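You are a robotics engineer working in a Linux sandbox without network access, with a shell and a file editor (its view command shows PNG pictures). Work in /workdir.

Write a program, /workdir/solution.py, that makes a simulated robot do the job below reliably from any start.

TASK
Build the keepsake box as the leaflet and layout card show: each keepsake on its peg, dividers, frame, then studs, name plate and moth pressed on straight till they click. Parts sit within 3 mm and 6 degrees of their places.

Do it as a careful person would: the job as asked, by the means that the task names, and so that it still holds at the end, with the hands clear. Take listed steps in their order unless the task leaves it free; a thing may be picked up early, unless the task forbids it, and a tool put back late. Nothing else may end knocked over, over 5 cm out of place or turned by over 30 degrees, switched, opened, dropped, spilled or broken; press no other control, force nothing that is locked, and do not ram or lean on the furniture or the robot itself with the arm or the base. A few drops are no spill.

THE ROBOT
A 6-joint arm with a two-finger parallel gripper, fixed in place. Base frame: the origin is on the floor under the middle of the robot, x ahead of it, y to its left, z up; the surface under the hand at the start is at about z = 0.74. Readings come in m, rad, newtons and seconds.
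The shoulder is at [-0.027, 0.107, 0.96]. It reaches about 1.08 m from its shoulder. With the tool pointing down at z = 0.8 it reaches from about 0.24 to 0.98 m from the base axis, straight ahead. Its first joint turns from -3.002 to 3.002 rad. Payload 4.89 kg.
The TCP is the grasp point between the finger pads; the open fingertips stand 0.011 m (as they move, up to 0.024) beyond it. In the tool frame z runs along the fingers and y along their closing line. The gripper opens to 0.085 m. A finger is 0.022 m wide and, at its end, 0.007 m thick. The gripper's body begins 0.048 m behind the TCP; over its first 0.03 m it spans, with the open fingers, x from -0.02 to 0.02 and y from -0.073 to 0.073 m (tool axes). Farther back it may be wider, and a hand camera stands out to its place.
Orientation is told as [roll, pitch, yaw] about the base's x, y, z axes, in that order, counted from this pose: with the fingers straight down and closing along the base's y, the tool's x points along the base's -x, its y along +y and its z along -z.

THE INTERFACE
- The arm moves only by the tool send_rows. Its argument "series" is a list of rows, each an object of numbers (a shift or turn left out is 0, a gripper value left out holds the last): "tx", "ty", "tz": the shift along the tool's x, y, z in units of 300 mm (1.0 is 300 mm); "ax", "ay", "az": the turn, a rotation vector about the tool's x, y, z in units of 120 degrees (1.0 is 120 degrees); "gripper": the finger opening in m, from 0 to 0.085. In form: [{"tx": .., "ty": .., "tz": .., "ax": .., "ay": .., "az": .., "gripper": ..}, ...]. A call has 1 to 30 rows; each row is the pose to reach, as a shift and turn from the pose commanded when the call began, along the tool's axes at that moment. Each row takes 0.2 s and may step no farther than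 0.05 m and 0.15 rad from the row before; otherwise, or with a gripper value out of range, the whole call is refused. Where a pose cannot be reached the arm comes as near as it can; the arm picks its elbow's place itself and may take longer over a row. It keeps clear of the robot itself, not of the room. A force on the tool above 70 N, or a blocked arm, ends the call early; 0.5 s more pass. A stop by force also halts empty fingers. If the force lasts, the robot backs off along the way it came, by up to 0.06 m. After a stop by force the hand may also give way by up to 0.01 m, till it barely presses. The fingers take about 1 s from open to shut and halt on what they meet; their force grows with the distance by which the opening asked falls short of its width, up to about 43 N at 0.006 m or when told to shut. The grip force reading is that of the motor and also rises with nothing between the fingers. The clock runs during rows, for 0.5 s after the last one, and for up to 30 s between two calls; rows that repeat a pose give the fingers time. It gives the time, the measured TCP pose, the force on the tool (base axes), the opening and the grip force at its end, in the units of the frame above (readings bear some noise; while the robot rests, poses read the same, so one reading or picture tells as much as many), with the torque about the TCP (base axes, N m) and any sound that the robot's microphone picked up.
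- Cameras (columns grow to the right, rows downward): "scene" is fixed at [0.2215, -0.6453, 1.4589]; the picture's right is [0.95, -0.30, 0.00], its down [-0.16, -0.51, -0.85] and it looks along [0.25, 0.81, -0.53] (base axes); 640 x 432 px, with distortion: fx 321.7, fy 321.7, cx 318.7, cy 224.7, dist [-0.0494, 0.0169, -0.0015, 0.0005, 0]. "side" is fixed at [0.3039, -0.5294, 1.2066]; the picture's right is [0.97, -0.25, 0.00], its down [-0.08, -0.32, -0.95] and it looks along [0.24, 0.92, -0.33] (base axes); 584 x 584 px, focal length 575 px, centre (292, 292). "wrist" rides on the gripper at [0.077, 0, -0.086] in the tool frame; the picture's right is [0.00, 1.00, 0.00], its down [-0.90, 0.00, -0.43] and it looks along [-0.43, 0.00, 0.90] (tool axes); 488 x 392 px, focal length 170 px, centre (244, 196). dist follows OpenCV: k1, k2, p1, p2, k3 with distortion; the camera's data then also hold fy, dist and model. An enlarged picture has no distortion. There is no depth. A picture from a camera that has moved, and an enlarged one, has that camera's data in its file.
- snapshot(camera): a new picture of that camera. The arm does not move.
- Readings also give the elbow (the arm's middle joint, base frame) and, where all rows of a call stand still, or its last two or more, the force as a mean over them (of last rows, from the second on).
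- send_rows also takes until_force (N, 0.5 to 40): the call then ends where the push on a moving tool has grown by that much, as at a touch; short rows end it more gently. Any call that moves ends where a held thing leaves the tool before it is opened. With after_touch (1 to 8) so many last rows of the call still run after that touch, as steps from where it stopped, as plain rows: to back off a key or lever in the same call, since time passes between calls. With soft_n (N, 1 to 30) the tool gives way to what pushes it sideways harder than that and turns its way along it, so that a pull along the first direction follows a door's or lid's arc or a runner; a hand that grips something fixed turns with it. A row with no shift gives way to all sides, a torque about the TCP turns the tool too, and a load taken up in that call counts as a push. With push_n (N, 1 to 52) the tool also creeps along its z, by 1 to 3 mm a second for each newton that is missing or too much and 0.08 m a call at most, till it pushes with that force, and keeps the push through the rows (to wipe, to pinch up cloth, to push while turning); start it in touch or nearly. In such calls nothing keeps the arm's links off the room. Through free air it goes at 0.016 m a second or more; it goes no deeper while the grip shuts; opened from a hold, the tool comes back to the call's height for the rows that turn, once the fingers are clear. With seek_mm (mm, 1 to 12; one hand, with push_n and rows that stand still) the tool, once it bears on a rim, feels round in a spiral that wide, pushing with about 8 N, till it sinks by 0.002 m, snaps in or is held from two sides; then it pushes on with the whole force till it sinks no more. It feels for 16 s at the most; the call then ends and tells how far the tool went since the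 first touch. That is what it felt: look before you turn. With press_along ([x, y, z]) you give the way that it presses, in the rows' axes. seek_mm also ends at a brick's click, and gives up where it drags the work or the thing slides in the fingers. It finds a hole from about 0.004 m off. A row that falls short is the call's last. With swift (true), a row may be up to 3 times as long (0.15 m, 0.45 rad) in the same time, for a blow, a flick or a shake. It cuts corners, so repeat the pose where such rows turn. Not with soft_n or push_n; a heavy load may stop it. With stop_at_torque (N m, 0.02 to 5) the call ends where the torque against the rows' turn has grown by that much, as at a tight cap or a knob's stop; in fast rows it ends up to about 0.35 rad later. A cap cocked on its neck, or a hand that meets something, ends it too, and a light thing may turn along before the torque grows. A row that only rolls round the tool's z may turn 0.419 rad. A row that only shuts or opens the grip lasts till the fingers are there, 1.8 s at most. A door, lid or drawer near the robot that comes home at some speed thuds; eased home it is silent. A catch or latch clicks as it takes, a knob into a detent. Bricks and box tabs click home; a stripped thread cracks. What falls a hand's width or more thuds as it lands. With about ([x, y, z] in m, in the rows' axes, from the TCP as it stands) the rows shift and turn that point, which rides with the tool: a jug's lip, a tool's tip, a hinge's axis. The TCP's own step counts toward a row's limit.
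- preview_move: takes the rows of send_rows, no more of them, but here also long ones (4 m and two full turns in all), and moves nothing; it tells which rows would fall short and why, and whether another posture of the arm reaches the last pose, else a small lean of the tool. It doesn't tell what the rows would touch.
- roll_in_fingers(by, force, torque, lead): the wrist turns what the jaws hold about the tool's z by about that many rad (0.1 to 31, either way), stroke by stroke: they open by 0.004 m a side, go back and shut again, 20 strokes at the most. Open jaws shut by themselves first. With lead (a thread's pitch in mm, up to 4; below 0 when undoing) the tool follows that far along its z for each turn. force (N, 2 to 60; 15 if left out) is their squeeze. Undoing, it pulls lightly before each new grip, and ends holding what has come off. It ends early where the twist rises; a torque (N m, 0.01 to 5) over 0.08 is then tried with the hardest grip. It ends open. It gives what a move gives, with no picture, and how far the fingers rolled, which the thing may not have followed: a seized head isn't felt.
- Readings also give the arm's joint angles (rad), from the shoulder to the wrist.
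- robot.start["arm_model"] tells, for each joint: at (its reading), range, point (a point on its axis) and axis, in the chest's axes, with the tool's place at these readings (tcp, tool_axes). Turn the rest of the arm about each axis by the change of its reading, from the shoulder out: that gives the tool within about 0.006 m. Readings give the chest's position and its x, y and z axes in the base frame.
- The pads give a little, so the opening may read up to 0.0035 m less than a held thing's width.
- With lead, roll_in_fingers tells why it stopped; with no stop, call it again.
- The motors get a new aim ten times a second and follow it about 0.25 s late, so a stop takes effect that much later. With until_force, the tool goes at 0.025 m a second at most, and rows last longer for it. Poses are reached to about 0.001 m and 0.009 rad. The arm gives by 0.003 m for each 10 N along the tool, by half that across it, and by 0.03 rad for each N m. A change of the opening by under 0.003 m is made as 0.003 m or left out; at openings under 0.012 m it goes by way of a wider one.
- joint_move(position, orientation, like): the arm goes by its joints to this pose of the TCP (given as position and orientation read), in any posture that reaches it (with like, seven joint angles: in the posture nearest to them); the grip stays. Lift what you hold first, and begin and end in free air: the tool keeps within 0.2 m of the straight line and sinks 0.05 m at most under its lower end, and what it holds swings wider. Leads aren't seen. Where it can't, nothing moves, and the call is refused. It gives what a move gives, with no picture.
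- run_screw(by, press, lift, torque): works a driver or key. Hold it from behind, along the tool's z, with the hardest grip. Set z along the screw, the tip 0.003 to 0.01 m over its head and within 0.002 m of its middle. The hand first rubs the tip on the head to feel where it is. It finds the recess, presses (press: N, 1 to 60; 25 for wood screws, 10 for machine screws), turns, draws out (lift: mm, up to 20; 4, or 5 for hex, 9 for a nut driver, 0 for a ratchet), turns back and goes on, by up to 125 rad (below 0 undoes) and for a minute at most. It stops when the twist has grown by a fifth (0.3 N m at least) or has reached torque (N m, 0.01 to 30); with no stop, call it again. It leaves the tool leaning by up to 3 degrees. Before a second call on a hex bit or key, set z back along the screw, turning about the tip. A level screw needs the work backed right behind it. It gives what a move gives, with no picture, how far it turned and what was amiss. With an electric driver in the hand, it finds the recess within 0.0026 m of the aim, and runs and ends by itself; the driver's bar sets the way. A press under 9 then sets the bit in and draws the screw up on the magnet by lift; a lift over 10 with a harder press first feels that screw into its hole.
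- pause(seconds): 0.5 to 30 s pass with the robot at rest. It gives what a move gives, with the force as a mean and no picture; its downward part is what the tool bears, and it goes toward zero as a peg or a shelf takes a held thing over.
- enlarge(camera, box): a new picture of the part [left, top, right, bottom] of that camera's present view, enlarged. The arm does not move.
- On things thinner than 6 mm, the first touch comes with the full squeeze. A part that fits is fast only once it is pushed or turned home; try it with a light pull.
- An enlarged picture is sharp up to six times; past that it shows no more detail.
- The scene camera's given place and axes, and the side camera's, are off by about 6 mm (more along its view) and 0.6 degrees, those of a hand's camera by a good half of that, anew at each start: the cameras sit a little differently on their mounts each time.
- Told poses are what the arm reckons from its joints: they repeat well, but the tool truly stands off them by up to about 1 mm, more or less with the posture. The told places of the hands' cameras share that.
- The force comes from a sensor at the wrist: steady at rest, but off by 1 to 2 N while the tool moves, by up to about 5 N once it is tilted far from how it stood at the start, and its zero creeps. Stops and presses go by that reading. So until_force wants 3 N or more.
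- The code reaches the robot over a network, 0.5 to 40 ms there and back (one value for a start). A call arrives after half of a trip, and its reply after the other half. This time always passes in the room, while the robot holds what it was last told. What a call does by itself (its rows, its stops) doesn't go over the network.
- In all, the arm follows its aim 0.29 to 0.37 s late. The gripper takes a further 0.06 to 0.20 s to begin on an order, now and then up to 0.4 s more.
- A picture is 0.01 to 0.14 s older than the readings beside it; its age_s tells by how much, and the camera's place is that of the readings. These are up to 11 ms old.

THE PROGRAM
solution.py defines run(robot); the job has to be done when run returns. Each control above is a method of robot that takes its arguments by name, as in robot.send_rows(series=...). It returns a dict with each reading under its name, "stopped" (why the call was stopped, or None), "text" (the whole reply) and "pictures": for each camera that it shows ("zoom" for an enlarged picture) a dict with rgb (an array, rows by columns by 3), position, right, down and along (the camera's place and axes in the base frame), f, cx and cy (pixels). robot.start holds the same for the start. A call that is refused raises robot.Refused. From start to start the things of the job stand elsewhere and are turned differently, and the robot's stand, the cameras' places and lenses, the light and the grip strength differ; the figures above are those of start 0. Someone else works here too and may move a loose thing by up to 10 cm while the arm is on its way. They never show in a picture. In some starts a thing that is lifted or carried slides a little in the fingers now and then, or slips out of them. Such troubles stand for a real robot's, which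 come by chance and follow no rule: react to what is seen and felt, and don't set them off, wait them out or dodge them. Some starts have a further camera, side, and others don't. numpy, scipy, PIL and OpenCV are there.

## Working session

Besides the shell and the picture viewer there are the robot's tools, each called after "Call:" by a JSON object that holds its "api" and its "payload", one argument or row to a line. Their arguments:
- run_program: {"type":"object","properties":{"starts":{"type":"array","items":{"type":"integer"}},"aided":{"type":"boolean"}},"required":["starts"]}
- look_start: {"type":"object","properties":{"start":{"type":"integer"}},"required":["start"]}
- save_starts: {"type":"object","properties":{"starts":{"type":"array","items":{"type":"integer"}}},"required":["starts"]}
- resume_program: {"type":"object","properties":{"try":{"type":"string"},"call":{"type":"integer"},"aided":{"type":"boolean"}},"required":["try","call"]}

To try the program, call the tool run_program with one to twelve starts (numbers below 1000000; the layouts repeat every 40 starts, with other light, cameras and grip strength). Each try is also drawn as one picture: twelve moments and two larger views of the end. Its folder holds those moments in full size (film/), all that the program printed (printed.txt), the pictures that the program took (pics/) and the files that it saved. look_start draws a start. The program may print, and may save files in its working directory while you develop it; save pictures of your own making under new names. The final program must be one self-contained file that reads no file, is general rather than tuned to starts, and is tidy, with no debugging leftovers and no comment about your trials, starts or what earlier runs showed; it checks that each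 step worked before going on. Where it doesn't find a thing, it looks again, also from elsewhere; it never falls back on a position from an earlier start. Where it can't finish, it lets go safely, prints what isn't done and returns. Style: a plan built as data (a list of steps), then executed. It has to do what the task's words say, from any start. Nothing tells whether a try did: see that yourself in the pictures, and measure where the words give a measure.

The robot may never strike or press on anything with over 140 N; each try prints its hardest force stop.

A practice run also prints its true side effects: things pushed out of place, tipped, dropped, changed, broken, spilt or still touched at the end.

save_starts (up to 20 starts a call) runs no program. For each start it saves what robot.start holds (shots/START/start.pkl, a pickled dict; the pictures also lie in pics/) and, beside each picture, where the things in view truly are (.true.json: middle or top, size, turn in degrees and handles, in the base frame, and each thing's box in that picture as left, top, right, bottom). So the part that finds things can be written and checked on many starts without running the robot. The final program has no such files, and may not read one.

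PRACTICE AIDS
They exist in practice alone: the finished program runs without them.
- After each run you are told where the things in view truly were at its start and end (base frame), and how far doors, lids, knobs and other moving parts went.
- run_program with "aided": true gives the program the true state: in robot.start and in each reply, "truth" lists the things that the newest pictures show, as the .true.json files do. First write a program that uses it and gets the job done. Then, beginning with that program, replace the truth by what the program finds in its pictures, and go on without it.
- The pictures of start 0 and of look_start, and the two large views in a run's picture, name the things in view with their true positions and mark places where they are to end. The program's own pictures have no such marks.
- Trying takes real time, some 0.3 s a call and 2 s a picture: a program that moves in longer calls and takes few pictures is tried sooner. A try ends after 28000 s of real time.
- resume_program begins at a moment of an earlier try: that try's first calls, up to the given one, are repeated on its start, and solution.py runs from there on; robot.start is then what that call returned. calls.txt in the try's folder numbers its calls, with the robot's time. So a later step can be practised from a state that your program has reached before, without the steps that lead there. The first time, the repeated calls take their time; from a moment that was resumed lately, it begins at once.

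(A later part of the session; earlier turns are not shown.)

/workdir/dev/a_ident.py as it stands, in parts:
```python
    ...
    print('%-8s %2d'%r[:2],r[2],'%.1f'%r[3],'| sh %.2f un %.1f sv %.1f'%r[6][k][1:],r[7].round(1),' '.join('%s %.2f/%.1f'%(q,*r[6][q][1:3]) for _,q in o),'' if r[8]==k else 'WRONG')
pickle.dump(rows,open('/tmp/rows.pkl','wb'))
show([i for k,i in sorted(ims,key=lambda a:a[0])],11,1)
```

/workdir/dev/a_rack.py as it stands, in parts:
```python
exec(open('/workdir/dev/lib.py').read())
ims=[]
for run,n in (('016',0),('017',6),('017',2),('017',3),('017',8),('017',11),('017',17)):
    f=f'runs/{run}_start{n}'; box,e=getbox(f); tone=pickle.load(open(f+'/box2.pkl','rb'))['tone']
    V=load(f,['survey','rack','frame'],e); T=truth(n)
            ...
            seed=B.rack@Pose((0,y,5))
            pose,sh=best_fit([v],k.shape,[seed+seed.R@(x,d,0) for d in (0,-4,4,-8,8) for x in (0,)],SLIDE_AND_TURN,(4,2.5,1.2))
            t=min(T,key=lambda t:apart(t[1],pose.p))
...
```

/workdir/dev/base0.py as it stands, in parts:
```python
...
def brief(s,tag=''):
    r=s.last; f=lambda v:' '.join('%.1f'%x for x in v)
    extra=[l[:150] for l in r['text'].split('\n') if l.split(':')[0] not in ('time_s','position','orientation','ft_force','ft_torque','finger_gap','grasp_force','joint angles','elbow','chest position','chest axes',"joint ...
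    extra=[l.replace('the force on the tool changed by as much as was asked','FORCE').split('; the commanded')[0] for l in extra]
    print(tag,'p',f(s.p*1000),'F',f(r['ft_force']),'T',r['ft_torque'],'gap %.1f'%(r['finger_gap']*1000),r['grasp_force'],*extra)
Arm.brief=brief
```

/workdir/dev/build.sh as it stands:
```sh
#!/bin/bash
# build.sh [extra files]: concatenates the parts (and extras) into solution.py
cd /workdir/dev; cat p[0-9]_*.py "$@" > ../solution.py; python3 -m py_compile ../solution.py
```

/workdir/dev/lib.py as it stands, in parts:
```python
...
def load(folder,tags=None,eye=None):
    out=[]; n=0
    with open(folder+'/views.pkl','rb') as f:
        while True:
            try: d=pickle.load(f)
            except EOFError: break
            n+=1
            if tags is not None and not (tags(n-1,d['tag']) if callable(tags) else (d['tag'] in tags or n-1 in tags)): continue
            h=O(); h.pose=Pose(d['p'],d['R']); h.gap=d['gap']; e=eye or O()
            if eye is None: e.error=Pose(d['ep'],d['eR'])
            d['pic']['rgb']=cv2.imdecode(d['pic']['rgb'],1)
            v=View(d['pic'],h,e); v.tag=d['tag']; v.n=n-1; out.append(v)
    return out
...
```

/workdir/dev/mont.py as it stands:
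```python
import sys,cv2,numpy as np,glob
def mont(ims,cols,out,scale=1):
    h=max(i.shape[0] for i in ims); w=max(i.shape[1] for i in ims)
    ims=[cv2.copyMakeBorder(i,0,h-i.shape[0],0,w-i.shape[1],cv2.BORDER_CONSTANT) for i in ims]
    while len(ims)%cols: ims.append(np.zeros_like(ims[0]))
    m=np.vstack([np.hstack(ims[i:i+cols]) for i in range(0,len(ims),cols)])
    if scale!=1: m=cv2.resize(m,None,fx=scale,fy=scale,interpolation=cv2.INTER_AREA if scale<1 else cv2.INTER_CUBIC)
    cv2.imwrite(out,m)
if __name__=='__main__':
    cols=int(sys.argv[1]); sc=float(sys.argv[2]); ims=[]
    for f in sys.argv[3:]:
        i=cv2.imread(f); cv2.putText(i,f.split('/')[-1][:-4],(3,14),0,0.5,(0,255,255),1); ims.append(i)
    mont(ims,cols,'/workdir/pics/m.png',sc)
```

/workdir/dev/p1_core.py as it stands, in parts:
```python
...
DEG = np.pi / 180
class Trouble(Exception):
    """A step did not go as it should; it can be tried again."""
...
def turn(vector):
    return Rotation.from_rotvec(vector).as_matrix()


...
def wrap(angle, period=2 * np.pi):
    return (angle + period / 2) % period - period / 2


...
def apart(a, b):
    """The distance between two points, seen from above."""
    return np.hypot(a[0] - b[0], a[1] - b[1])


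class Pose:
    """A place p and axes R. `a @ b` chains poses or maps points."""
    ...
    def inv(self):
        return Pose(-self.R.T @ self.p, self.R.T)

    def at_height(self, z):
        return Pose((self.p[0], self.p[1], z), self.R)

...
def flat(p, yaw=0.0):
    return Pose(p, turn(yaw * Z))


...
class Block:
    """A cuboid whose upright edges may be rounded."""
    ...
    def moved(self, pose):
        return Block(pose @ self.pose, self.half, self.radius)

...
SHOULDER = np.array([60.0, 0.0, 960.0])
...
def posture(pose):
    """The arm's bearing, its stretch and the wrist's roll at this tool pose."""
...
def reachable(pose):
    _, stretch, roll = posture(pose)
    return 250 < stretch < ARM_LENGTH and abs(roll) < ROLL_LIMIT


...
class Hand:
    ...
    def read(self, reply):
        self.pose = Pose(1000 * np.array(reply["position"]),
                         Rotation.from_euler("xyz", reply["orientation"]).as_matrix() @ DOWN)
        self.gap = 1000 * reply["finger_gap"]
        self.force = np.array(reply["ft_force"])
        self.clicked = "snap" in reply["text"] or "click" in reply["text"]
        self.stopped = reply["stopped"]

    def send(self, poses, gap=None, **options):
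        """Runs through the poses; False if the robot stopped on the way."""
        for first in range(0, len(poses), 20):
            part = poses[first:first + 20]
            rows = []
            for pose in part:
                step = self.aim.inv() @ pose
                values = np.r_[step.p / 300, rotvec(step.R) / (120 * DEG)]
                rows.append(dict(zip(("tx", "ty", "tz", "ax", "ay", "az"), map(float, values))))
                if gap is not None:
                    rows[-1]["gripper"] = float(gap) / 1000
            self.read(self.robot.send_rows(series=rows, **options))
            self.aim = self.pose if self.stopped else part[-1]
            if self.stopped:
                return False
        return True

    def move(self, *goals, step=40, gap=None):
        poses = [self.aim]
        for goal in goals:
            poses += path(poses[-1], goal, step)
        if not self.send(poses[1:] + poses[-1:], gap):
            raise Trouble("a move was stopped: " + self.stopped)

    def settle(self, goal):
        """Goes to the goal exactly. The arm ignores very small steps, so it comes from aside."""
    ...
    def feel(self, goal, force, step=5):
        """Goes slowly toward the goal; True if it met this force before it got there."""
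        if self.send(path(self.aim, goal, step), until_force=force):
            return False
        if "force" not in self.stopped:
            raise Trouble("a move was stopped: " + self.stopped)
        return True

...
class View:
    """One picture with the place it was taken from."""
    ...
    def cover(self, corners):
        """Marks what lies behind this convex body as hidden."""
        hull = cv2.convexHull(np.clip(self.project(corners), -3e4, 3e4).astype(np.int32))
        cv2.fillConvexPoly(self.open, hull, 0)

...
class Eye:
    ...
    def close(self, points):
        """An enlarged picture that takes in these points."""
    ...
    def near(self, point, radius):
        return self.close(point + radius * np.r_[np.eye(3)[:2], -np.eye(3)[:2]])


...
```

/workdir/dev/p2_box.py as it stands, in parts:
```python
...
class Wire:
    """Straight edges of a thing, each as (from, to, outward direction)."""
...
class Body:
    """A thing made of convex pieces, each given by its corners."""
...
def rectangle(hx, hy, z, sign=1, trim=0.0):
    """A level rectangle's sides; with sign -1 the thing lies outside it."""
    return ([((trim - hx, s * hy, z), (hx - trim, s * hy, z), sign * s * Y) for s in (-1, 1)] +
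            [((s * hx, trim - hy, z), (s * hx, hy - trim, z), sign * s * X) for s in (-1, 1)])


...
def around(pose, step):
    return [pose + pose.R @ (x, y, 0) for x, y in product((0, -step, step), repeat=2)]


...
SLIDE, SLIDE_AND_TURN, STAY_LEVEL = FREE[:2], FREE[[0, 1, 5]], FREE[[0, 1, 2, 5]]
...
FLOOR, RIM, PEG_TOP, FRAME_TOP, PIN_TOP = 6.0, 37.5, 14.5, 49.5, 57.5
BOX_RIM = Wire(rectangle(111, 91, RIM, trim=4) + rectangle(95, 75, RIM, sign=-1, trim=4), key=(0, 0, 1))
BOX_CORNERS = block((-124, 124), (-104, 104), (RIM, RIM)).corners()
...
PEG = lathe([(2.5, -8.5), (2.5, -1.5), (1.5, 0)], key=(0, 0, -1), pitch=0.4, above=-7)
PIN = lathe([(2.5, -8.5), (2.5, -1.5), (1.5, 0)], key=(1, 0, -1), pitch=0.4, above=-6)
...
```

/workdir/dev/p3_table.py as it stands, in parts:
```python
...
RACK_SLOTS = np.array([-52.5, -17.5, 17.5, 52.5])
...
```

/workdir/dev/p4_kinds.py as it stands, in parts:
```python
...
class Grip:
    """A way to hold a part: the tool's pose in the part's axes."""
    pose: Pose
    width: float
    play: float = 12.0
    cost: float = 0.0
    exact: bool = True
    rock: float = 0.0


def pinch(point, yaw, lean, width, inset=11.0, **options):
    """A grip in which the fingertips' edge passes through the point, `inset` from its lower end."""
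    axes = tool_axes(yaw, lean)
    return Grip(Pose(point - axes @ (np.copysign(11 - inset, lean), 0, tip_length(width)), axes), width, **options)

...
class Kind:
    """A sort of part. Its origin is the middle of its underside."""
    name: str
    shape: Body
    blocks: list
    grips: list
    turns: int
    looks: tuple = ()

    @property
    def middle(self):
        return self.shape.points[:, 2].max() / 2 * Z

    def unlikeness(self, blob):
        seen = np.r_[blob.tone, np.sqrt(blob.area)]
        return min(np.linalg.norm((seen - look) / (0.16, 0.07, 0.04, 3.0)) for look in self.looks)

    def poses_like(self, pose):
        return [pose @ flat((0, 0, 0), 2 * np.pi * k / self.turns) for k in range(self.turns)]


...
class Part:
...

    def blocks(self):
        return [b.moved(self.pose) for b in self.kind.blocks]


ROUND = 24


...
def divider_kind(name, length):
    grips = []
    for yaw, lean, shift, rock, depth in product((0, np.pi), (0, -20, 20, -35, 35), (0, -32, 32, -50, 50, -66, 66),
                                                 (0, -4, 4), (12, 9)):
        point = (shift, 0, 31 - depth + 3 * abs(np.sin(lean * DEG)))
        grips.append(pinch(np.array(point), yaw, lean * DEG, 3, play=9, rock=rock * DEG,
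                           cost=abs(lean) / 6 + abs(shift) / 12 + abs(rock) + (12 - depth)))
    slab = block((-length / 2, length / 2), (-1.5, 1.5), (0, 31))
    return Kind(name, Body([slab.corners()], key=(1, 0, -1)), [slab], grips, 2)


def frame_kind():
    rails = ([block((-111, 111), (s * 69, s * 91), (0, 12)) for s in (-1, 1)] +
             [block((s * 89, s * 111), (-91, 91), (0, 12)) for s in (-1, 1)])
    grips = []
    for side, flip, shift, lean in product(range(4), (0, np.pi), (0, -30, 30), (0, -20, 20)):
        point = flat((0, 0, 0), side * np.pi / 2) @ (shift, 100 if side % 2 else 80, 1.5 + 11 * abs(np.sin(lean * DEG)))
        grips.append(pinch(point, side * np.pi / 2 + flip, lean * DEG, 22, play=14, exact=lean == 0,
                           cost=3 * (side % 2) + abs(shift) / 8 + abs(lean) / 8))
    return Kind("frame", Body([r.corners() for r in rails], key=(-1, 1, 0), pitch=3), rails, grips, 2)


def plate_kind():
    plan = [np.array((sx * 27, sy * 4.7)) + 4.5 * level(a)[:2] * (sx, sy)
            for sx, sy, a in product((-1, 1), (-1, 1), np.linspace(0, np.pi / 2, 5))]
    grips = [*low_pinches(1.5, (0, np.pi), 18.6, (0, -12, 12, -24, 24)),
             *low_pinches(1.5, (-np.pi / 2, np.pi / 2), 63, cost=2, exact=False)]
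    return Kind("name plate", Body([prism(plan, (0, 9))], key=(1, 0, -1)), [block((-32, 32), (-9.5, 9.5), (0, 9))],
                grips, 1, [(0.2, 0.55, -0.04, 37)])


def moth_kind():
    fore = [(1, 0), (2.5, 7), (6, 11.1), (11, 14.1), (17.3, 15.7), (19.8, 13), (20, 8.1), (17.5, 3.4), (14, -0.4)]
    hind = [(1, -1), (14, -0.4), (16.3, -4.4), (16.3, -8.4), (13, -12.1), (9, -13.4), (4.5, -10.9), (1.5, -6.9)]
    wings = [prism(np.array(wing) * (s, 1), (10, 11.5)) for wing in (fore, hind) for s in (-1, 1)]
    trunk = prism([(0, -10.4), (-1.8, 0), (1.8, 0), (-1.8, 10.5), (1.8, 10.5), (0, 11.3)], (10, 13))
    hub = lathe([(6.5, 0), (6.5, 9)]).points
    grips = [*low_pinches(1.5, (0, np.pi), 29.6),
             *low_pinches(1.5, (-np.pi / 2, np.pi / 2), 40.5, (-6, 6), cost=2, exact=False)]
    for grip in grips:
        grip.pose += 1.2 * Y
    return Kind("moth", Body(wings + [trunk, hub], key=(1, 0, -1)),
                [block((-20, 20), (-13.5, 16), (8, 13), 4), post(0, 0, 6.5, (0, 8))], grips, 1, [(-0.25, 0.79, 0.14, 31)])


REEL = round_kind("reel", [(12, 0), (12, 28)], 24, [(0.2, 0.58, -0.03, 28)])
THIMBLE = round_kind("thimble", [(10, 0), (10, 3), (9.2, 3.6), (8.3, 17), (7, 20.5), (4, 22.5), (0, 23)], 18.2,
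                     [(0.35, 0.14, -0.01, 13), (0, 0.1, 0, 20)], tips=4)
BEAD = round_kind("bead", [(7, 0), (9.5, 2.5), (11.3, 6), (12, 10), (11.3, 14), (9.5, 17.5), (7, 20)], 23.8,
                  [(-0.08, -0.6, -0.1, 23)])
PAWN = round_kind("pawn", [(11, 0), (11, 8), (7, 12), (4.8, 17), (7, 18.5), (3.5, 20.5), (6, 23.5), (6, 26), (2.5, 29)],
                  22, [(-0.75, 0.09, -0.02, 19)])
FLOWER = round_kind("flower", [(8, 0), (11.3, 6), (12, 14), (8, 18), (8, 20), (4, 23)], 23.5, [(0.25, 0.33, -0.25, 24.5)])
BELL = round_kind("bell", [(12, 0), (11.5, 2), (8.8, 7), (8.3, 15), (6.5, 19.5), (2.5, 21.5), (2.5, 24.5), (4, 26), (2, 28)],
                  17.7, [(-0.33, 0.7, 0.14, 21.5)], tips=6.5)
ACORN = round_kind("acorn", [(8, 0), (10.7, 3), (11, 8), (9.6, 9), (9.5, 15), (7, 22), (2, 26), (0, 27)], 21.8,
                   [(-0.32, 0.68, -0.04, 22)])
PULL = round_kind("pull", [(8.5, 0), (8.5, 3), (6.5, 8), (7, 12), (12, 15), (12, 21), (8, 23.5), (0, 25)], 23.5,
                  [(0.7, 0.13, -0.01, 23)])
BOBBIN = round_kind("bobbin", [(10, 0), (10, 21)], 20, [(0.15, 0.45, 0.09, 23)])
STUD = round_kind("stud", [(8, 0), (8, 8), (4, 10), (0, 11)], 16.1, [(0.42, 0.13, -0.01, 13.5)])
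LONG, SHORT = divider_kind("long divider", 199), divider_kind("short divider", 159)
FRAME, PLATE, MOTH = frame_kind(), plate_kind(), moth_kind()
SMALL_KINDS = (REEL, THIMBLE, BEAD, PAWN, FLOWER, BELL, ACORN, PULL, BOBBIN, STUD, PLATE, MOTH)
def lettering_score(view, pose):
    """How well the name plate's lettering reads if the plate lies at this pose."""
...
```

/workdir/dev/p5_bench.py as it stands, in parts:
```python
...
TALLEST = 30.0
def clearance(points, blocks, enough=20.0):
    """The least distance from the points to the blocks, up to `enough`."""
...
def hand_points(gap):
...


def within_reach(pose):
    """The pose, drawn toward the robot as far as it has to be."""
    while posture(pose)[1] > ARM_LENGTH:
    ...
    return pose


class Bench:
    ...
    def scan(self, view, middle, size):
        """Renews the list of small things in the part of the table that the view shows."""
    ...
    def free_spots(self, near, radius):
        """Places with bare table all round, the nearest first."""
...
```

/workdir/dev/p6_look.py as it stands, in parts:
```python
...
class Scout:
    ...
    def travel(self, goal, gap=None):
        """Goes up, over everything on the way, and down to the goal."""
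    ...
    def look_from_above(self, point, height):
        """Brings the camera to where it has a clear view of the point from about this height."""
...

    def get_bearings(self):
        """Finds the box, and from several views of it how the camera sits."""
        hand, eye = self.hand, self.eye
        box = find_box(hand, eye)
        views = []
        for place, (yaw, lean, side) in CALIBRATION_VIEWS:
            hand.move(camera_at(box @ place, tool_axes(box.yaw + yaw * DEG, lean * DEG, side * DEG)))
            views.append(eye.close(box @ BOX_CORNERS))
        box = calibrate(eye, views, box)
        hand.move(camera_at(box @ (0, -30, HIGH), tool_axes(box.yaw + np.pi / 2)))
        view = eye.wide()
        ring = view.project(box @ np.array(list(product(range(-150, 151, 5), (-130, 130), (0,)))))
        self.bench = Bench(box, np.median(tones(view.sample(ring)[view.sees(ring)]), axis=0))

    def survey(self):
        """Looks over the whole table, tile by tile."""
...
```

View /workdir/pics/m.png

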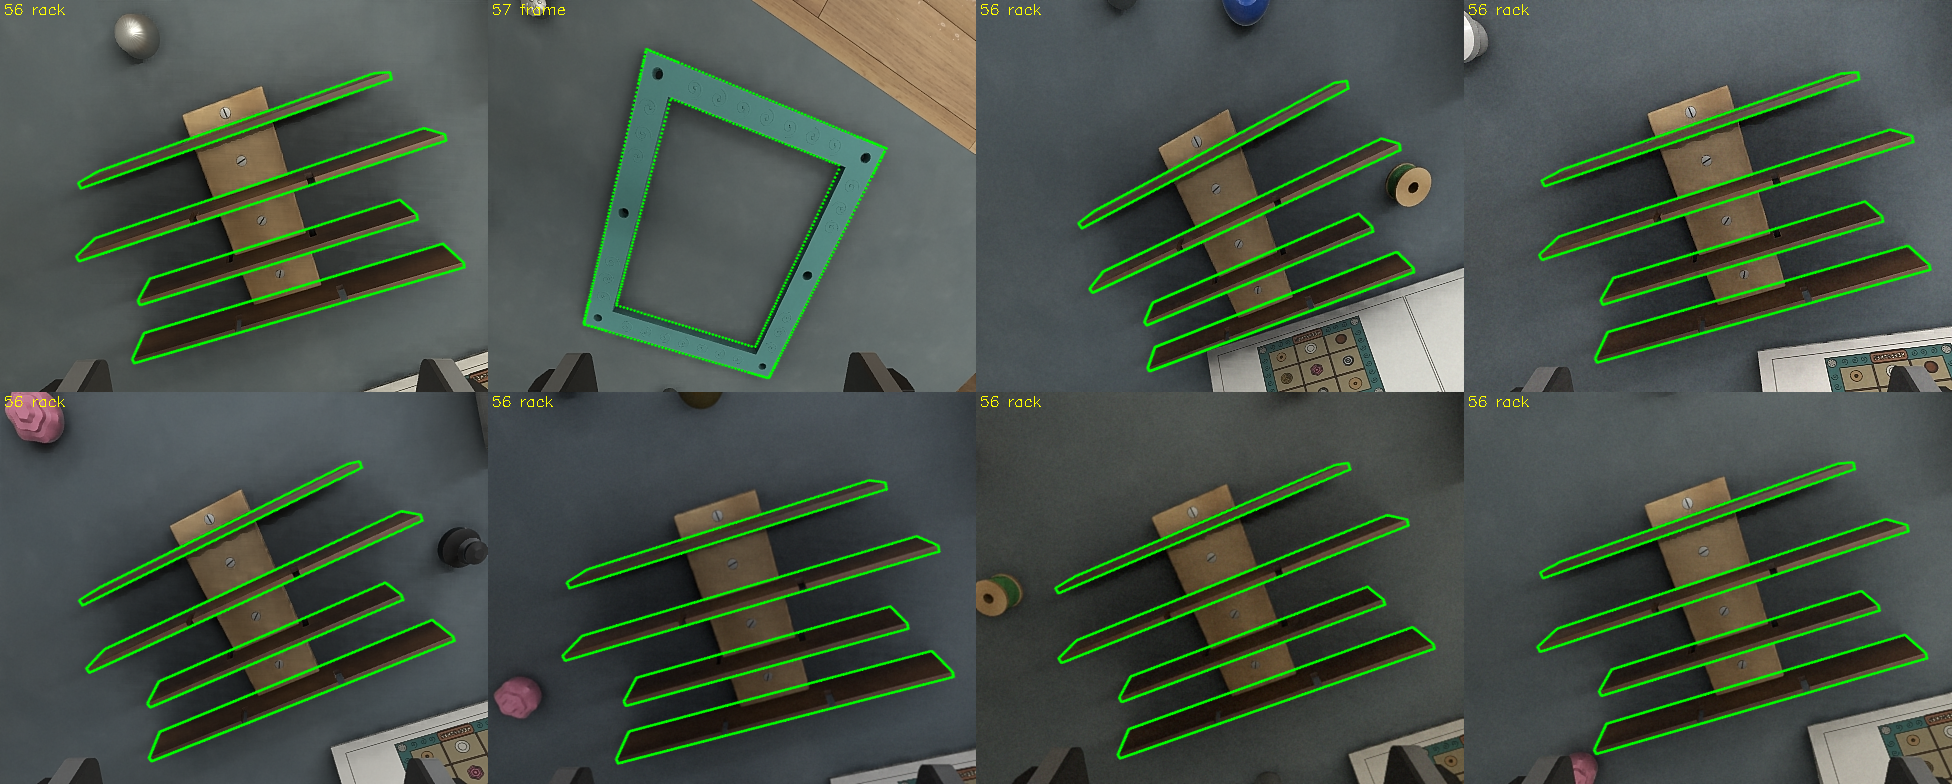

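```bash
cd /workdir/dev; python3 - <<'E'
import pickle,numpy as np
exec(open('/workdir/dev/lib.py').read())
rows=pickle.load(open('/tmp/rows.pkl','rb')) if False else None
s=open('p4_kinds.py').read()
for a,b in [('[(0.2, 0.58, -0.03, 28)]','[(0.27, 0.61, -0.02, 27.5)]'),('[(-0.08, -0.6, -0.1, 23)]','[(-0.1, -0.7, -0.09, 22.5)]'),
 ('[(-0.75, 0.09, -0.02, 19)]','[(-0.66, 0.1, -0.02, 19)]'),('[(0.25, 0.33, -0.25, 24.5)]','[(0.32, 0.36, -0.28, 23.7)]'),
 ('[(-0.33, 0.7, 0.14, 21.5)]','[(-0.28, 0.74, 0.15, 21)]'),('[(-0.32, 0.68, -0.04, 22)]','[(-0.28, 0.72, -0.04, 21.4)]'),
 ('[(0.7, 0.13, -0.01, 23)]','[(0.78, 0.14, -0.01, 23)]'),('[(0.15, 0.45, 0.09, 23)]','[(0.2, 0.5, 0.08, 22.4)]'),
 ('[(0.2, 0.55, -0.04, 37)]','[(0.17, 0.59, -0.03, 37)]'),('[(-0.25, 0.79, 0.14, 31)]','[(-0.27, 0.86, 0.16, 31)]'),
 ('Body([r.corners() for r in rails], key=(-1, 1, 0), pitch=3), rails','Wire(top, key=(-1, 1, 0.3)), rails'),
 ('''    return Kind("frame"''','''    top = rectangle(111, 91, 12, trim=3) + rectangle(89, 69, 12, sign=-1, trim=3)
    return Kind("frame"'''),
 ('Body([slab.corners()], key=(1, 0, -1))','Body([slab.corners()])'),
 ]:
    assert a in s,a; s=s.replace(a,b)
s=s.replace('''    def blocks(self):
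        return [b.moved(self.pose) for b in self.kind.blocks]
''','''    def blocks(self):
        return [b.moved(self.pose) for b in self.kind.blocks]

    def corners(self, margin=0.0):
        return np.vstack([Block(b.pose, b.half + margin).corners() for b in self.blocks()])
''')
s=s.replace('''    def poses_like(self, pose):''','''    @property
    def freedom(self):
        return SLIDE if self.turns == ROUND else SLIDE_AND_TURN

    def poses_like(self, pose):''')
open('p4_kinds.py','w').write(s)
s=open('p6_look.py').read()
s=s.rstrip()+'''

    def look_round(self, point):
        """Looks again at what stands within a hand's length of the point."""
        self.look_from_above(point, 340)
        self.bench.scan(self.eye.near(point, 150), point, (300, 300))

    def find(self, kind):
        """A loose part of this kind, newly measured."""
        search = {LONG: self.search_rack, SHORT: self.search_rack, FRAME: self.search_frame}.get(kind, self.search_table)
        part = search(kind)
        if part is None:
            self.survey()
            for blob in self.bench.blobs:
                blob.is_not.clear()
            part = search(kind)
        if part is None:
            raise Trouble("it was not found")
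        return part

    def search_table(self, kind):
        bench = self.bench
        for _ in range(10):
            likely = [b for b in bench.blobs if kind not in b.is_not and kind.unlikeness(b) < 5]
            if not likely:
                break
            point = min(likely, key=kind.unlikeness).pose.p
            self.look_from_above(point - 10 * Z, 190)
            bench.scan(self.eye.near(point, 85), point, (170, 170))
            blob = min(bench.blobs, key=lambda b: apart(b.pose.p, point), default=None)
            if blob is None or apart(blob.pose.p, point) > 14:
                self.look_round(point - 10 * Z)
                continue
            part = recognise(self.eye.near(blob.pose.p, 42), blob, kind, bench.z)
            if part:
                bench.blobs.remove(blob)
                bench.loose.append(part)
                return part
            blob.is_not.add(kind)
        return None

    def search_rack(self, kind):
        bench = self.bench
        if bench.rack is None:
            return None
        self.look_from_above(bench.rack.p, 260)
        view = self.eye.near(bench.rack.p + 20 * Z, 125)
        bench.scan(view, bench.rack.p, (280, 220))
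        bench.loose = [part for part in bench.loose if part.kind not in (LONG, SHORT)]
        for y in RACK_SLOTS:
            seeds = [bench.rack @ Pose((0, y + aside, 5)) for aside in (0, -4, 4, -8, 8)]
            fits = {k: best_fit([view], k.shape, seeds, SLIDE_AND_TURN, (4, 2.5, 1.2)) for k in (LONG, SHORT)}
            best = max(fits, key=lambda k: fits[k][1])
            if fits[best][1] > 0.4:
                bench.loose.append(Part(best, fits[best][0]))
        return min((part for part in bench.loose if part.kind is kind),
                   key=lambda part: apart(part.pose.p, SHOULDER), default=None)

    def search_frame(self, kind):
        for part in self.bench.loose:
            if part.kind is kind:
                self.look_from_above(part.pose.p, 300)
                view = self.eye.near(part.pose.p, 175)
                part.pose, share = best_fit([view], kind.shape, around(part.pose, 5), SLIDE_AND_TURN, (7, 4, 2))
                self.bench.scan(view, part.pose.p, (340, 340))
                if share > 0.5:
                    return part
        return None


def recognise(view, blob, kind, table):
    """The part that the blob is, if a close view shows it to be of this kind."""
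    start, scores = blob.pose.at_height(table), {}
    for other in SMALL_KINDS:
        if other.unlikeness(blob) < 5:
            seeds = [start] if other.turns == ROUND else [start, start @ flat((0, 0, 0), np.pi)]
            pose, share = best_fit([view], other.shape, seeds, other.freedom, (5, 3, 1.5))
            scores[other] = (share - 0.08 * other.unlikeness(blob), pose)
    if kind not in scores or scores[kind][0] < max(0.3, max(s for s, _ in scores.values()) - 0.1):
        return None
    pose = scores[kind][1]
    if kind is PLATE:
        pose = max((pose, pose @ flat((0, 0, 0), np.pi)), key=lambda way: lettering_score(view, way))
    return Part(kind, pose)


'''
open('p6_look.py','w').write(s)
E
cat > p7_handle.py <<'E'
# ---------------------------------------------------------------- taking and putting down

RELEASE = 6.0


def crowding(room):
    return 1.5 * max(0.0, 6 - room)


class Handler(Scout):
    """Takes parts up and puts them down. `held` is the part in the fingers, in the tool's axes."""

    def __init__(self, robot):
        super().__init__(robot)
        self.grip = None

    def room(self, tool, gap, blocks):
        """The hand's clearance at this pose; far below 0 if the arm cannot lift from there."""
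        if not (reachable(tool) and reachable(tool + 25 * Z)):
            return -99.0
        points = tool @ hand_points(round(gap))
        return clearance(points, blocks, 6.0) if points[:, 2].min() > self.bench.z else -99.0

    def best_place(self, grip, places, blocks):
        """Of these poses for a part, the one that is easiest with this grip, and its cost."""
        best = (None, np.inf)
        for pose in sorted(places, key=lambda pose: abs(posture(pose @ grip.pose)[2])):
            twist = abs(posture(pose @ grip.pose)[2]) / 2
            if twist < best[1]:
                room = self.room(pose @ grip.pose, grip.width + RELEASE, blocks)
                if room > 0.5 and twist + crowding(room) < best[1]:
                    best = (pose, twist + crowding(room))
        return best

    def choose_grip(self, part, seats):
        """The best grip of the part, and the seat to take it to; no seat if the grip is only
        good for moving the part to an easier place."""
        blocks = self.bench.blocks(without=part)
        best, least, seat_for = None, np.inf, {}
        for grip in sorted(part.kind.grips, key=lambda grip: grip.cost):
            tool = grip.tool(part.pose)
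            cost = grip.cost + abs(posture(tool)[2]) / 2 + 10 * (not grip.exact)
            if cost >= least:
                continue
            room = self.room(tool, grip.width + grip.play, blocks)
            if room < 1 or cost + crowding(room) >= least:
                continue
            seat, seating = self.best_place(grip, seats, blocks) if grip.exact else (None, 0.0)
            cost += crowding(room) + min(seating, 20)
            if cost < least and (seat or part.kind in SMALL_KINDS):
                best, least = (grip, seat), cost
        if best is None:
            raise Trouble("there is no room to grip it")
        return best

    def measure(self, part, reaches=(4, 2, 1.2)):
        """Looks at the part where it is thought to be. Gives its pose and the share that fits."""
        view = self.eye.close(part.corners(9))
        return fit([view], part.kind.shape, part.pose, part.kind.freedom, reaches)

    def pick(self, part, grip):
        hand, kind = self.hand, part.kind
        opening = grip.width + grip.play
        rise = max(TALLEST + 12, part.corners()[:, 2].max() - self.bench.z + 10) - (
            (grip.tool(part.pose) @ hand_points(round(opening)))[:, 2].min() - self.bench.z)
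        self.travel(within_reach(grip.tool(part.pose) + rise * Z), opening)
        pose, share = self.measure(part)
        if share < 0.35 or apart(pose.p, part.pose.p) > 4:
            raise Trouble("it is no longer where it was seen")
        part.pose = pose
        tool = grip.tool(part.pose)
        hand.settle(within_reach(tool + rise * Z))
        if hand.feel(tool, 5):
            raise Trouble("the fingers met something on the way down")
        pose, share = self.measure(part)
        if share < 0.25 or apart(pose.p, part.pose.p) > 3:
            raise Trouble("it is not between the fingers")
        hand.grip(0)
        if abs(hand.gap - grip.width) > 1.3 + 0.03 * grip.width:
            hand.grip(opening)
            raise Trouble("what the fingers closed on is %.0f mm wide" % hand.gap)
        self.bench.loose.remove(part)
        self.grip, self.held = grip, Part(kind, grip.pose.inv())
        if kind in SMALL_KINDS:
            shift = grip.pose.inv() @ (part.pose.inv() @ pose.p) - self.held.pose.p
            standing = (hand.pose @ (self.held.pose + shift * X)).at_height(part.pose.p[2])
            self.held.pose = hand.pose.inv() @ self.measure(Part(kind, standing), (2, 1.2, 0.8))[0]
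        hand.move(hand.aim + 20 * tool.R @ grip.pose.R.T @ Z, step=10)

    def carried(self):
        """The held part in the base frame."""
        return Part(self.held.kind, self.hand.pose @ self.held.pose)

    def let_go(self):
        """Opens the fingers a little and lifts them clear."""
        hand = self.hand
        hand.aim = hand.pose
        hand.grip(self.grip.width + RELEASE)
        self.held = None
        hand.move(within_reach(hand.aim + 45 * Z), step=15)

    def set_aside(self):
        """Puts the held part down on a free bit of table that is easy to reach."""
        hand, bench, held = self.hand, self.bench, self.held
        radius = np.linalg.norm(Part(held.kind, Pose()).corners()[:, :2], axis=1).max()
        for point in bench.free_spots(hand.pose.p, radius + 30)[:30]:
            places = [flat(point, a * DEG) for a in range(0, 360, 15)]
            place, cost = self.best_place(self.grip, places, bench.blocks())
            if cost < 2:
                tool = place @ held.pose.inv()
                self.travel(tool + (TALLEST + 12) * Z)
                hand.feel(tool + -3 * Z, 4)
                if self.carried().pose.p[2] > bench.z + 14:
                    raise Trouble("something is in the way on the table")
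                self.let_go()
                return self.look_round(point)
        raise Trouble("there is no free place on the table")


E
cat > p8_build.py <<'E'
# ---------------------------------------------------------------- building

TRIES = 6


class Builder(Handler):
    """Carries out the steps of the plan."""

    def do(self, step):
        """Tries the step till it has worked; gives the last trouble if it never does."""
        last = None
        for _ in range(TRIES):
            try:
                part = self.find(step.kind)
                grip, seat = self.choose_grip(part, step.kind.poses_like(self.bench.box @ step.seat))
                self.pick(part, grip)
                if seat is None:
                    self.set_aside()
                    continue
                self.bench.built.append(step.fit(self, seat))
                return None
            except Trouble as trouble:
                last = trouble
                print("%s: %s" % (step.kind.name, trouble))
                self.recover()
        return last

    def recover(self):
        """Gets the hand free and looks at what the trouble has left."""
        hand, bench = self.hand, self.bench
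        point = np.r_[hand.pose.p[:2], bench.z]
        if self.held and hand.gap < self.grip.width - 2:
            self.held = None
        hand.aim = hand.pose
        hand.move(within_reach(hand.aim.at_height(max(hand.aim.p[2], bench.z + 110))), step=15)
        bench.loose = [part for part in bench.loose if part.kind not in SMALL_KINDS]
        if self.held:
            self.set_aside()
        else:
            self.look_round(point)

    def check_hold(self):
        """Measures how far the held part has slid down in the fingers."""
        part = self.carried()
        view = self.eye.close(np.r_[part.corners(6), part.corners(6) - 12 * Z])
        down = self.hand.pose.R[:, 2]
        seeds = [part.pose + slid * down for slid in (0, 3, 6, 10, 14)]
        pose, share = best_fit([view], part.kind.shape, seeds, np.r_[down, 0, 0, 0][None], (2, 1.2))
        slid = (pose.p - part.pose.p) @ down
        if abs(slid) > 1.5:
            self.held.pose = self.hand.pose.inv() @ pose
        if slid > 6:
            raise Trouble("it slid in the fingers")

    def aim_at_tip(self, seat, shape, height):
        """Brings the held part over a peg or pin, as the camera sees that. Gives the seat as measured."""
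        self.travel((seat + (height + 22) * Z) @ self.held.pose.inv())
        self.check_hold()
        tip = seat + height * Z
        view = self.eye.near(tip.p, 14)
        view.cover(self.carried().corners())
        found, share = best_fit([view], shape, around(tip, 1.5), SLIDE, (1.5, 0.8, 0.5))
        if share > 0.4 and apart(found.p, tip.p) < 3.5:
            seat += found.p - tip.p
        self.hand.settle((seat + (height + 10) * Z) @ self.held.pose.inv())
        return seat

    def lower(self, seat, force):
        """Lowers the held part toward the seat till it bears on something. Gives its height over the seat."""
        self.hand.feel((seat + -4 * Z) @ self.held.pose.inv(), force)
        return self.carried().pose.p[2] - seat.p[2]

    def thread_on(self, seat, shape, height):
        """Puts the hole of the held part on a peg or pin, trying round about where it does not go on."""
        seat = self.aim_at_tip(seat, shape, height)
        for miss in around(Pose(), 1.6):
            if self.lower(seat + miss.p, 7) < height - 2.5:
                return seat + miss.p
            self.hand.move(self.hand.pose + 6 * Z)
        raise Trouble("it does not go on")

    def confirm(self, kind, seat):
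        """Looks whether a part of this kind sits at the seat, and gives it."""
        pose, share = self.measure(Part(kind, seat), (3, 1.5, 1.0))
        if share < 0.3 or apart(pose.p, seat.p) > 2.5 or abs(wrap(pose.yaw - seat.yaw)) > 5 * DEG:
            raise Trouble("it is not seen in its place")
        return Part(kind, pose)

    def set_on_peg(self, seat):
        kind = self.held.kind
        seat = self.thread_on(seat, PEG, PEG_TOP - FLOOR)
        if self.carried().pose.p[2] - seat.p[2] > 1.5:
            self.lower(seat, 12)
        self.let_go()
        return self.confirm(kind, seat)

    def aim_at_box(self, seat, height):
        """Brings the held part over its seat, as the camera sees the box and the part. Gives the seat as measured."""
        hand, bench, held = self.hand, self.bench, self.held
        self.travel((seat + (height + 14) * Z) @ held.pose.inv())
        part = self.carried()
        view = self.eye.close(np.r_[part.corners(10), bench.box @ BOX_CORNERS])
        pose, share = fit([view], part.kind.shape, part.pose, SLIDE_AND_TURN, (3, 1.5, 1.0))
        if share > 0.3:
            held.pose = hand.pose.inv() @ pose
        for piece in self.carried().blocks():
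            view.cover(Block(piece.pose, piece.half + 1).corners())
        box, share = fit([view], BOX_RIM, bench.box, STAY_LEVEL, (3, 1.5, 1.0))
        if share > 0.5:
            seat = (box @ bench.box.inv() @ seat).at_height(seat.p[2])
        hand.settle((seat + (height + 6) * Z) @ held.pose.inv())
        return seat

    def slide_into_grooves(self, seat):
        kind = self.held.kind
        seat = self.aim_at_box(seat, RIM - FLOOR)
        if self.lower(seat, 5) > 5:
            raise Trouble("it does not go into its grooves")
        self.let_go()
        return self.confirm(kind, seat)

    def lay_on_pins(self, seat):
        kind = self.held.kind
        seat = self.aim_at_box(seat, PIN_TOP - RIM)
        if self.lower(seat, 10) > 5:
            raise Trouble("it does not go down over the pins")
        self.let_go()
        return self.confirm(kind, seat)

    def press_on(self, seat):
        hand, kind = self.hand, self.held.kind
        seat = self.thread_on(seat, PIN, PIN_TOP - FRAME_TOP)
        while not hand.clicked and hand.force[2] < 50 and hand.pose.p[2] - hand.aim.p[2] < 17:
            hand.move(hand.aim + -2.5 * Z)
        if not hand.clicked:
            raise Trouble("it did not click")
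        hand.move(hand.pose)
        self.let_go()
        return self.confirm(kind, seat)


@dataclass
class Step:
    """Take a part of this kind and fit it at this seat, which is given in the box's axes."""
    kind: Kind
    seat: Pose
    fit: callable


CARD = {51: (REEL, THIMBLE, BEAD), 0: (PAWN, FLOWER, BELL), -51: (ACORN, PULL, BOBBIN)}
PLAN = [
    *(Step(kind, flat((x, y, FLOOR)), Builder.set_on_peg) for y, row in CARD.items() for x, kind in zip((-64, 0, 64), row)),
    *(Step(LONG, flat((0, y, FLOOR)), Builder.slide_into_grooves) for y in (25.5, -25.5)),
    *(Step(SHORT, flat((x, 0, FLOOR), np.pi / 2), Builder.slide_into_grooves) for x in (-32, 32)),
    Step(FRAME, flat((0, 0, RIM)), Builder.lay_on_pins),
    *(Step(STUD, flat((x, y, FRAME_TOP)), Builder.press_on) for y in (80, -80) for x in (-100, 100)),
    Step(PLATE, flat((0, -80, FRAME_TOP)), Builder.press_on),
    Step(MOTH, flat((0, 80, FRAME_TOP)), Builder.press_on),
]


def run(robot):
    builder = Builder(robot)
    builder.get_bearings()
    builder.survey()
    for number, step in enumerate(PLAN):
        trouble = builder.do(step)
        if trouble:
            print("Not done:", ", ".join(left.kind.name for left in PLAN[number:]))
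            return
    builder.travel(builder.hand.aim.at_height(builder.bench.z + 250))
    print("The keepsake box is built.")
E
python3 - <<'E'
s=open('/workdir/dev/p4_kinds.py').read()
s=s.replace('''    rock: float = 0.0

''','''    rock: float = 0.0

    def tool(self, part):
        """The tool's pose for a part at this pose; a part in a slot may be rocked about its foot."""
        return part @ Pose(R=turn(self.rock * X)) @ self.pose

''',1)
open('/workdir/dev/p4_kinds.py','w').write(s)
E
cat > shim.py <<'E'


# ======== dev shim
import pickle as _pk, sys as _sys, time as _time, functools as _ft
_VIEWS=[]; _TAG=['']; _CALLS=[0]; _T=[0.0]; _STEP=['']
np.set_printoptions(precision=2,suppress=True,linewidth=170)
def _log(*a):
    with open('log.txt','a') as f: print('[%d|%.0f]'%(_CALLS[0],_T[0]),*a,file=f)
def _dump(name,d):
    with open(name,'ab') as f: _pk.dump(d,f)
def _caller():
    f=_sys._getframe(2); out=[]
    while f and len(out)<2:
        if f.f_code.co_name not in ('close','near','wide','w','best_fit','<genexpr>','<dictcomp>','<listcomp>','_fit','_best'): out.append(f.f_code.co_name)
        f=f.f_back
    return '<'.join(out)
_vi=View.__init__
def _init(self,picture,hand,eye):
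    _vi(self,picture,hand,eye); self.n=len(_VIEWS)
    _dump('views.pkl',dict(tag=_TAG[0] or _STEP[0]+' '+_caller(),pic={k:(cv2.imencode('.png',v)[1] if k=='rgb' else v) for k,v in picture.items()},p=hand.pose.p,R=hand.pose.R,gap=hand.gap,ep=eye.error.p,eR=eye.error.R))
    _VIEWS.append(1)
View.__init__=_init
def _name(shape):
    for k,v in globals().items():
        if v is shape or (isinstance(v,Kind) and v.shape is shape):
            if not k.startswith('_'): return k
_f0,_b0,_in=fit,best_fit,[0]
def _note(views,shape,seed,r):
    d=views[0].tool.R.T@(r[0].p-seed.p)
    _log('   fit v%d %s %s share %.2f d(tool) %s dyaw %.2f'%(views[0].n,_caller(),_name(shape),r[1],d,wrap(r[0].yaw-seed.yaw)/DEG))
    _dump('fits.pkl',dict(v=views[0].n,shape=_name(shape),p=r[0].p,R=r[0].R,sp=seed.p,sR=seed.R,share=r[1],who=_caller()))
def _fit(views,shape,pose,*a,**k):
    r=_f0(views,shape,pose,*a,**k)
    if not _in[0]: _note(views,shape,pose,r)
    return r
def _best(views,shape,poses,*a,**k):
    _in[0]+=1
    try: r=_b0(views,shape,poses,*a,**k)
    finally: _in[0]-=1
    _note(views,shape,poses[0],r); return r
fit,best_fit=_fit,_best
class _Robot:
    def __init__(s,r): s.r=r; s.start=r.start; s.Refused=r.Refused
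    def __getattr__(s,n):
        def w(**k):
            o=getattr(s.r,n)(**k); _CALLS[0]+=1; _T[0]=o.get('time_s',_T[0])
            if n=='send_rows' and (o['stopped'] or 'heard' in o['text'] or 'until_force' in k or abs(o['ft_force'][2])>3):
                _log('   rows',len(k['series']),{a:b for a,b in k.items() if a!='series'},'z %.1f'%(o['position'][2]*1000),'gap %.1f'%(o['finger_gap']*1000),'F',np.array(o['ft_force']),o['stopped'] or '',o['text'][o['text'].find('heard'):][:40].split('\n')[0] if 'heard' in o['text'] else '')
            return o
        return w
def _wrap(cls,name,before=None,after=None):
    if not hasattr(cls,name): return
    f=getattr(cls,name)
    @_ft.wraps(f)
    def w(self,*a,**k):
        if before: before(self,*a,**k)
        try: r=f(self,*a,**k)
        except Trouble as e:
            if not hasattr(e,'told'): e.told=1; _log('!! TROUBLE in',name,e)
            raise
        if after: after(self,r,*a,**k)
        return r
    setattr(cls,name,w)
def _state(s):
    _dump('state.pkl',dict(call=_CALLS[0],step=_STEP[0],blob=_pk.dumps(dict(box=(s.bench.box.p,s.bench.box.R),ep=s.eye.error.p,eR=s.eye.error.R,tone=s.bench.table_tone))))
def _b_do(s,step):
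    _STEP[0]=step.kind.name.split()[0]; _log('== STEP',step.kind.name,step.seat.p,'real %.0f'%(_time.time()-_t0))
_t0=_time.time()
if 'Builder' in globals():
    _wrap(Builder,'do',_b_do,lambda s,r,st:_log('   ->',r, (s.bench.box.inv()@s.bench.built[-1].pose).p if s.bench.built else ''))
    _wrap(Builder,'get_bearings',after=lambda s,r:(_pk.dump(dict(p=s.bench.box.p,R=s.bench.box.R,ep=s.eye.error.p,eR=s.eye.error.R,tone=s.bench.table_tone),open('box2.pkl','wb')),_log('box',s.bench.box.p,s.bench.box.yaw/DEG,s.eye.error.p)))
    _wrap(Builder,'survey',after=lambda s,r:_log('survey',len(s.bench.blobs),'blobs',len(s.bench.boards)//2,'boards',s.bench.rack is not None,[p.kind.name for p in s.bench.loose]))
    _wrap(Builder,'find',after=lambda s,r,*a:_log('  found',r.pose.p,'yaw %.1f up %.2f'%(r.pose.yaw/DEG,r.pose.R[2,2])))
    _wrap(Builder,'choose_grip',after=lambda s,r,*a:_log('  grip cost %.1f'%r[0].cost,r[0].pose.p,'lean %.0f'%(np.arccos(-r[0].pose.R[2,2])/DEG),'rock %.0f'%(r[0].rock/DEG),'play',r[0].play,'seat',r[1] is not None))
    _wrap(Builder,'pick',after=lambda s,r,*a:_log('  held gap %.1f'%s.hand.gap,s.held.pose.p,'nominal',s.grip.pose.inv().p))
    _wrap(Builder,'lower',after=lambda s,r,*a:_log('  lower -> %.1f'%r))
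    for _n in ('set_aside','recover','look_round'): _wrap(Builder,_n,before=lambda s,*a,_n=_n,**k:_log('  ',_n))
    for _n in ('check_hold','thread_on','confirm','travel','let_go'): _wrap(Builder,_n)
    _run=run
    def run(robot):
        _run(_Robot(robot)); _log('END real %.0f'%(_time.time()-_t0))
E
./build.sh shim.py && echo ok; cd /workdir; python3 dev/a_rack.py 2>&1 | head -0
```

```text
ok
```

Call:
{"api": "run_program", "payload": {
  "starts": [2]
}}

```text
start 2: the program ran to its end; ended at 631 s after 521 calls; force stops 0; side effects: none; picture: runs/018_start2/film.png
truly, at the start (base frame, m): long divider middle [0.841, 0.4, 0.76], turned -45.0 degrees; short divider middle [0.816, 0.375, 0.76], turned -45.0 degrees; long divider middle [0.89, 0.449, 0.76], turned -45.0 degrees; short divider middle [0.865, 0.424, 0.76], turned -45.0 degrees; red thread reel middle [0.598, 0.296, 0.754], turned 127.0 degrees; silver thimble middle [0.723, 0.575, 0.752], turned 90.0 degrees; blue melon bead middle [0.882, 0.222, 0.75], turned -5.0 degrees; chess pawn middle [0.631, 0.245, 0.755], turned -93.0 degrees; clay flower middle [0.649, 0.34, 0.751], turned -154.0 degrees; brass bell middle [0.682, 0.189, 0.754], turned 65.0 degrees; wooden acorn middle [0.761, 0.185, 0.754], turned 46.0 degrees; china drawer pull middle [0.831, 0.254, 0.752], turned -33.0 degrees; green thread bobbin middle [0.507, 0.371, 0.75], turned 34.0 degrees; face frame middle [0.325, 0.681, 0.746], turned -47.0 degrees; corner stud middle [0.661, 0.642, 0.745], turned -75.0 degrees; corner stud middle [0.493, 0.784, 0.745], turned 44.0 degrees
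truly, at the end (base frame, m): long divider middle [0.602, 0.532, 0.761], turned -45.0 degrees; short divider middle [0.561, 0.536, 0.761], turned 45.0 degrees; long divider middle [0.565, 0.496, 0.761], turned -45.0 degrees; short divider middle [0.824, 0.42, 0.755], turned -26.0 degrees; red thread reel middle [0.574, 0.595, 0.76], turned 160.0 degrees; silver thimble middle [0.62, 0.55, 0.758], turned 90.0 degrees; blue melon bead middle [0.665, 0.505, 0.756], turned 38.0 degrees; chess pawn middle [0.538, 0.559, 0.76], turned -60.0 degrees; clay flower middle [0.584, 0.514, 0.757], turned -138.0 degrees; brass bell middle [0.628, 0.468, 0.76], turned 45.0 degrees; wooden acorn middle [0.502, 0.523, 0.759], turned 90.0 degrees; china drawer pull middle [0.548, 0.478, 0.758], turned -19.0 degrees; green thread bobbin middle [0.593, 0.432, 0.756], turned 39.0 degrees; face frame middle [0.325, 0.681, 0.746], turned -47.0 degrees; corner stud middle [0.661, 0.642, 0.745], turned -75.0 degrees; corner stud middle [0.493, 0.784, 0.745], turned 44.0 degrees
reel: it is no longer where it was seen
long divider: a move was stopped: stopped in row 3: the held thing left the tool; the commanded pose is now the measured one
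short divider: a move was stopped: stopped in row 5: the held thing left the tool; the commanded pose is now the measured one
short divider: it was not found
short divider: it was not found
short divider: it was not found
short divider: it was not found
short divider: it was not found
Not done: short divider, frame, stud, stud, stud, stud, name plate, moth
```

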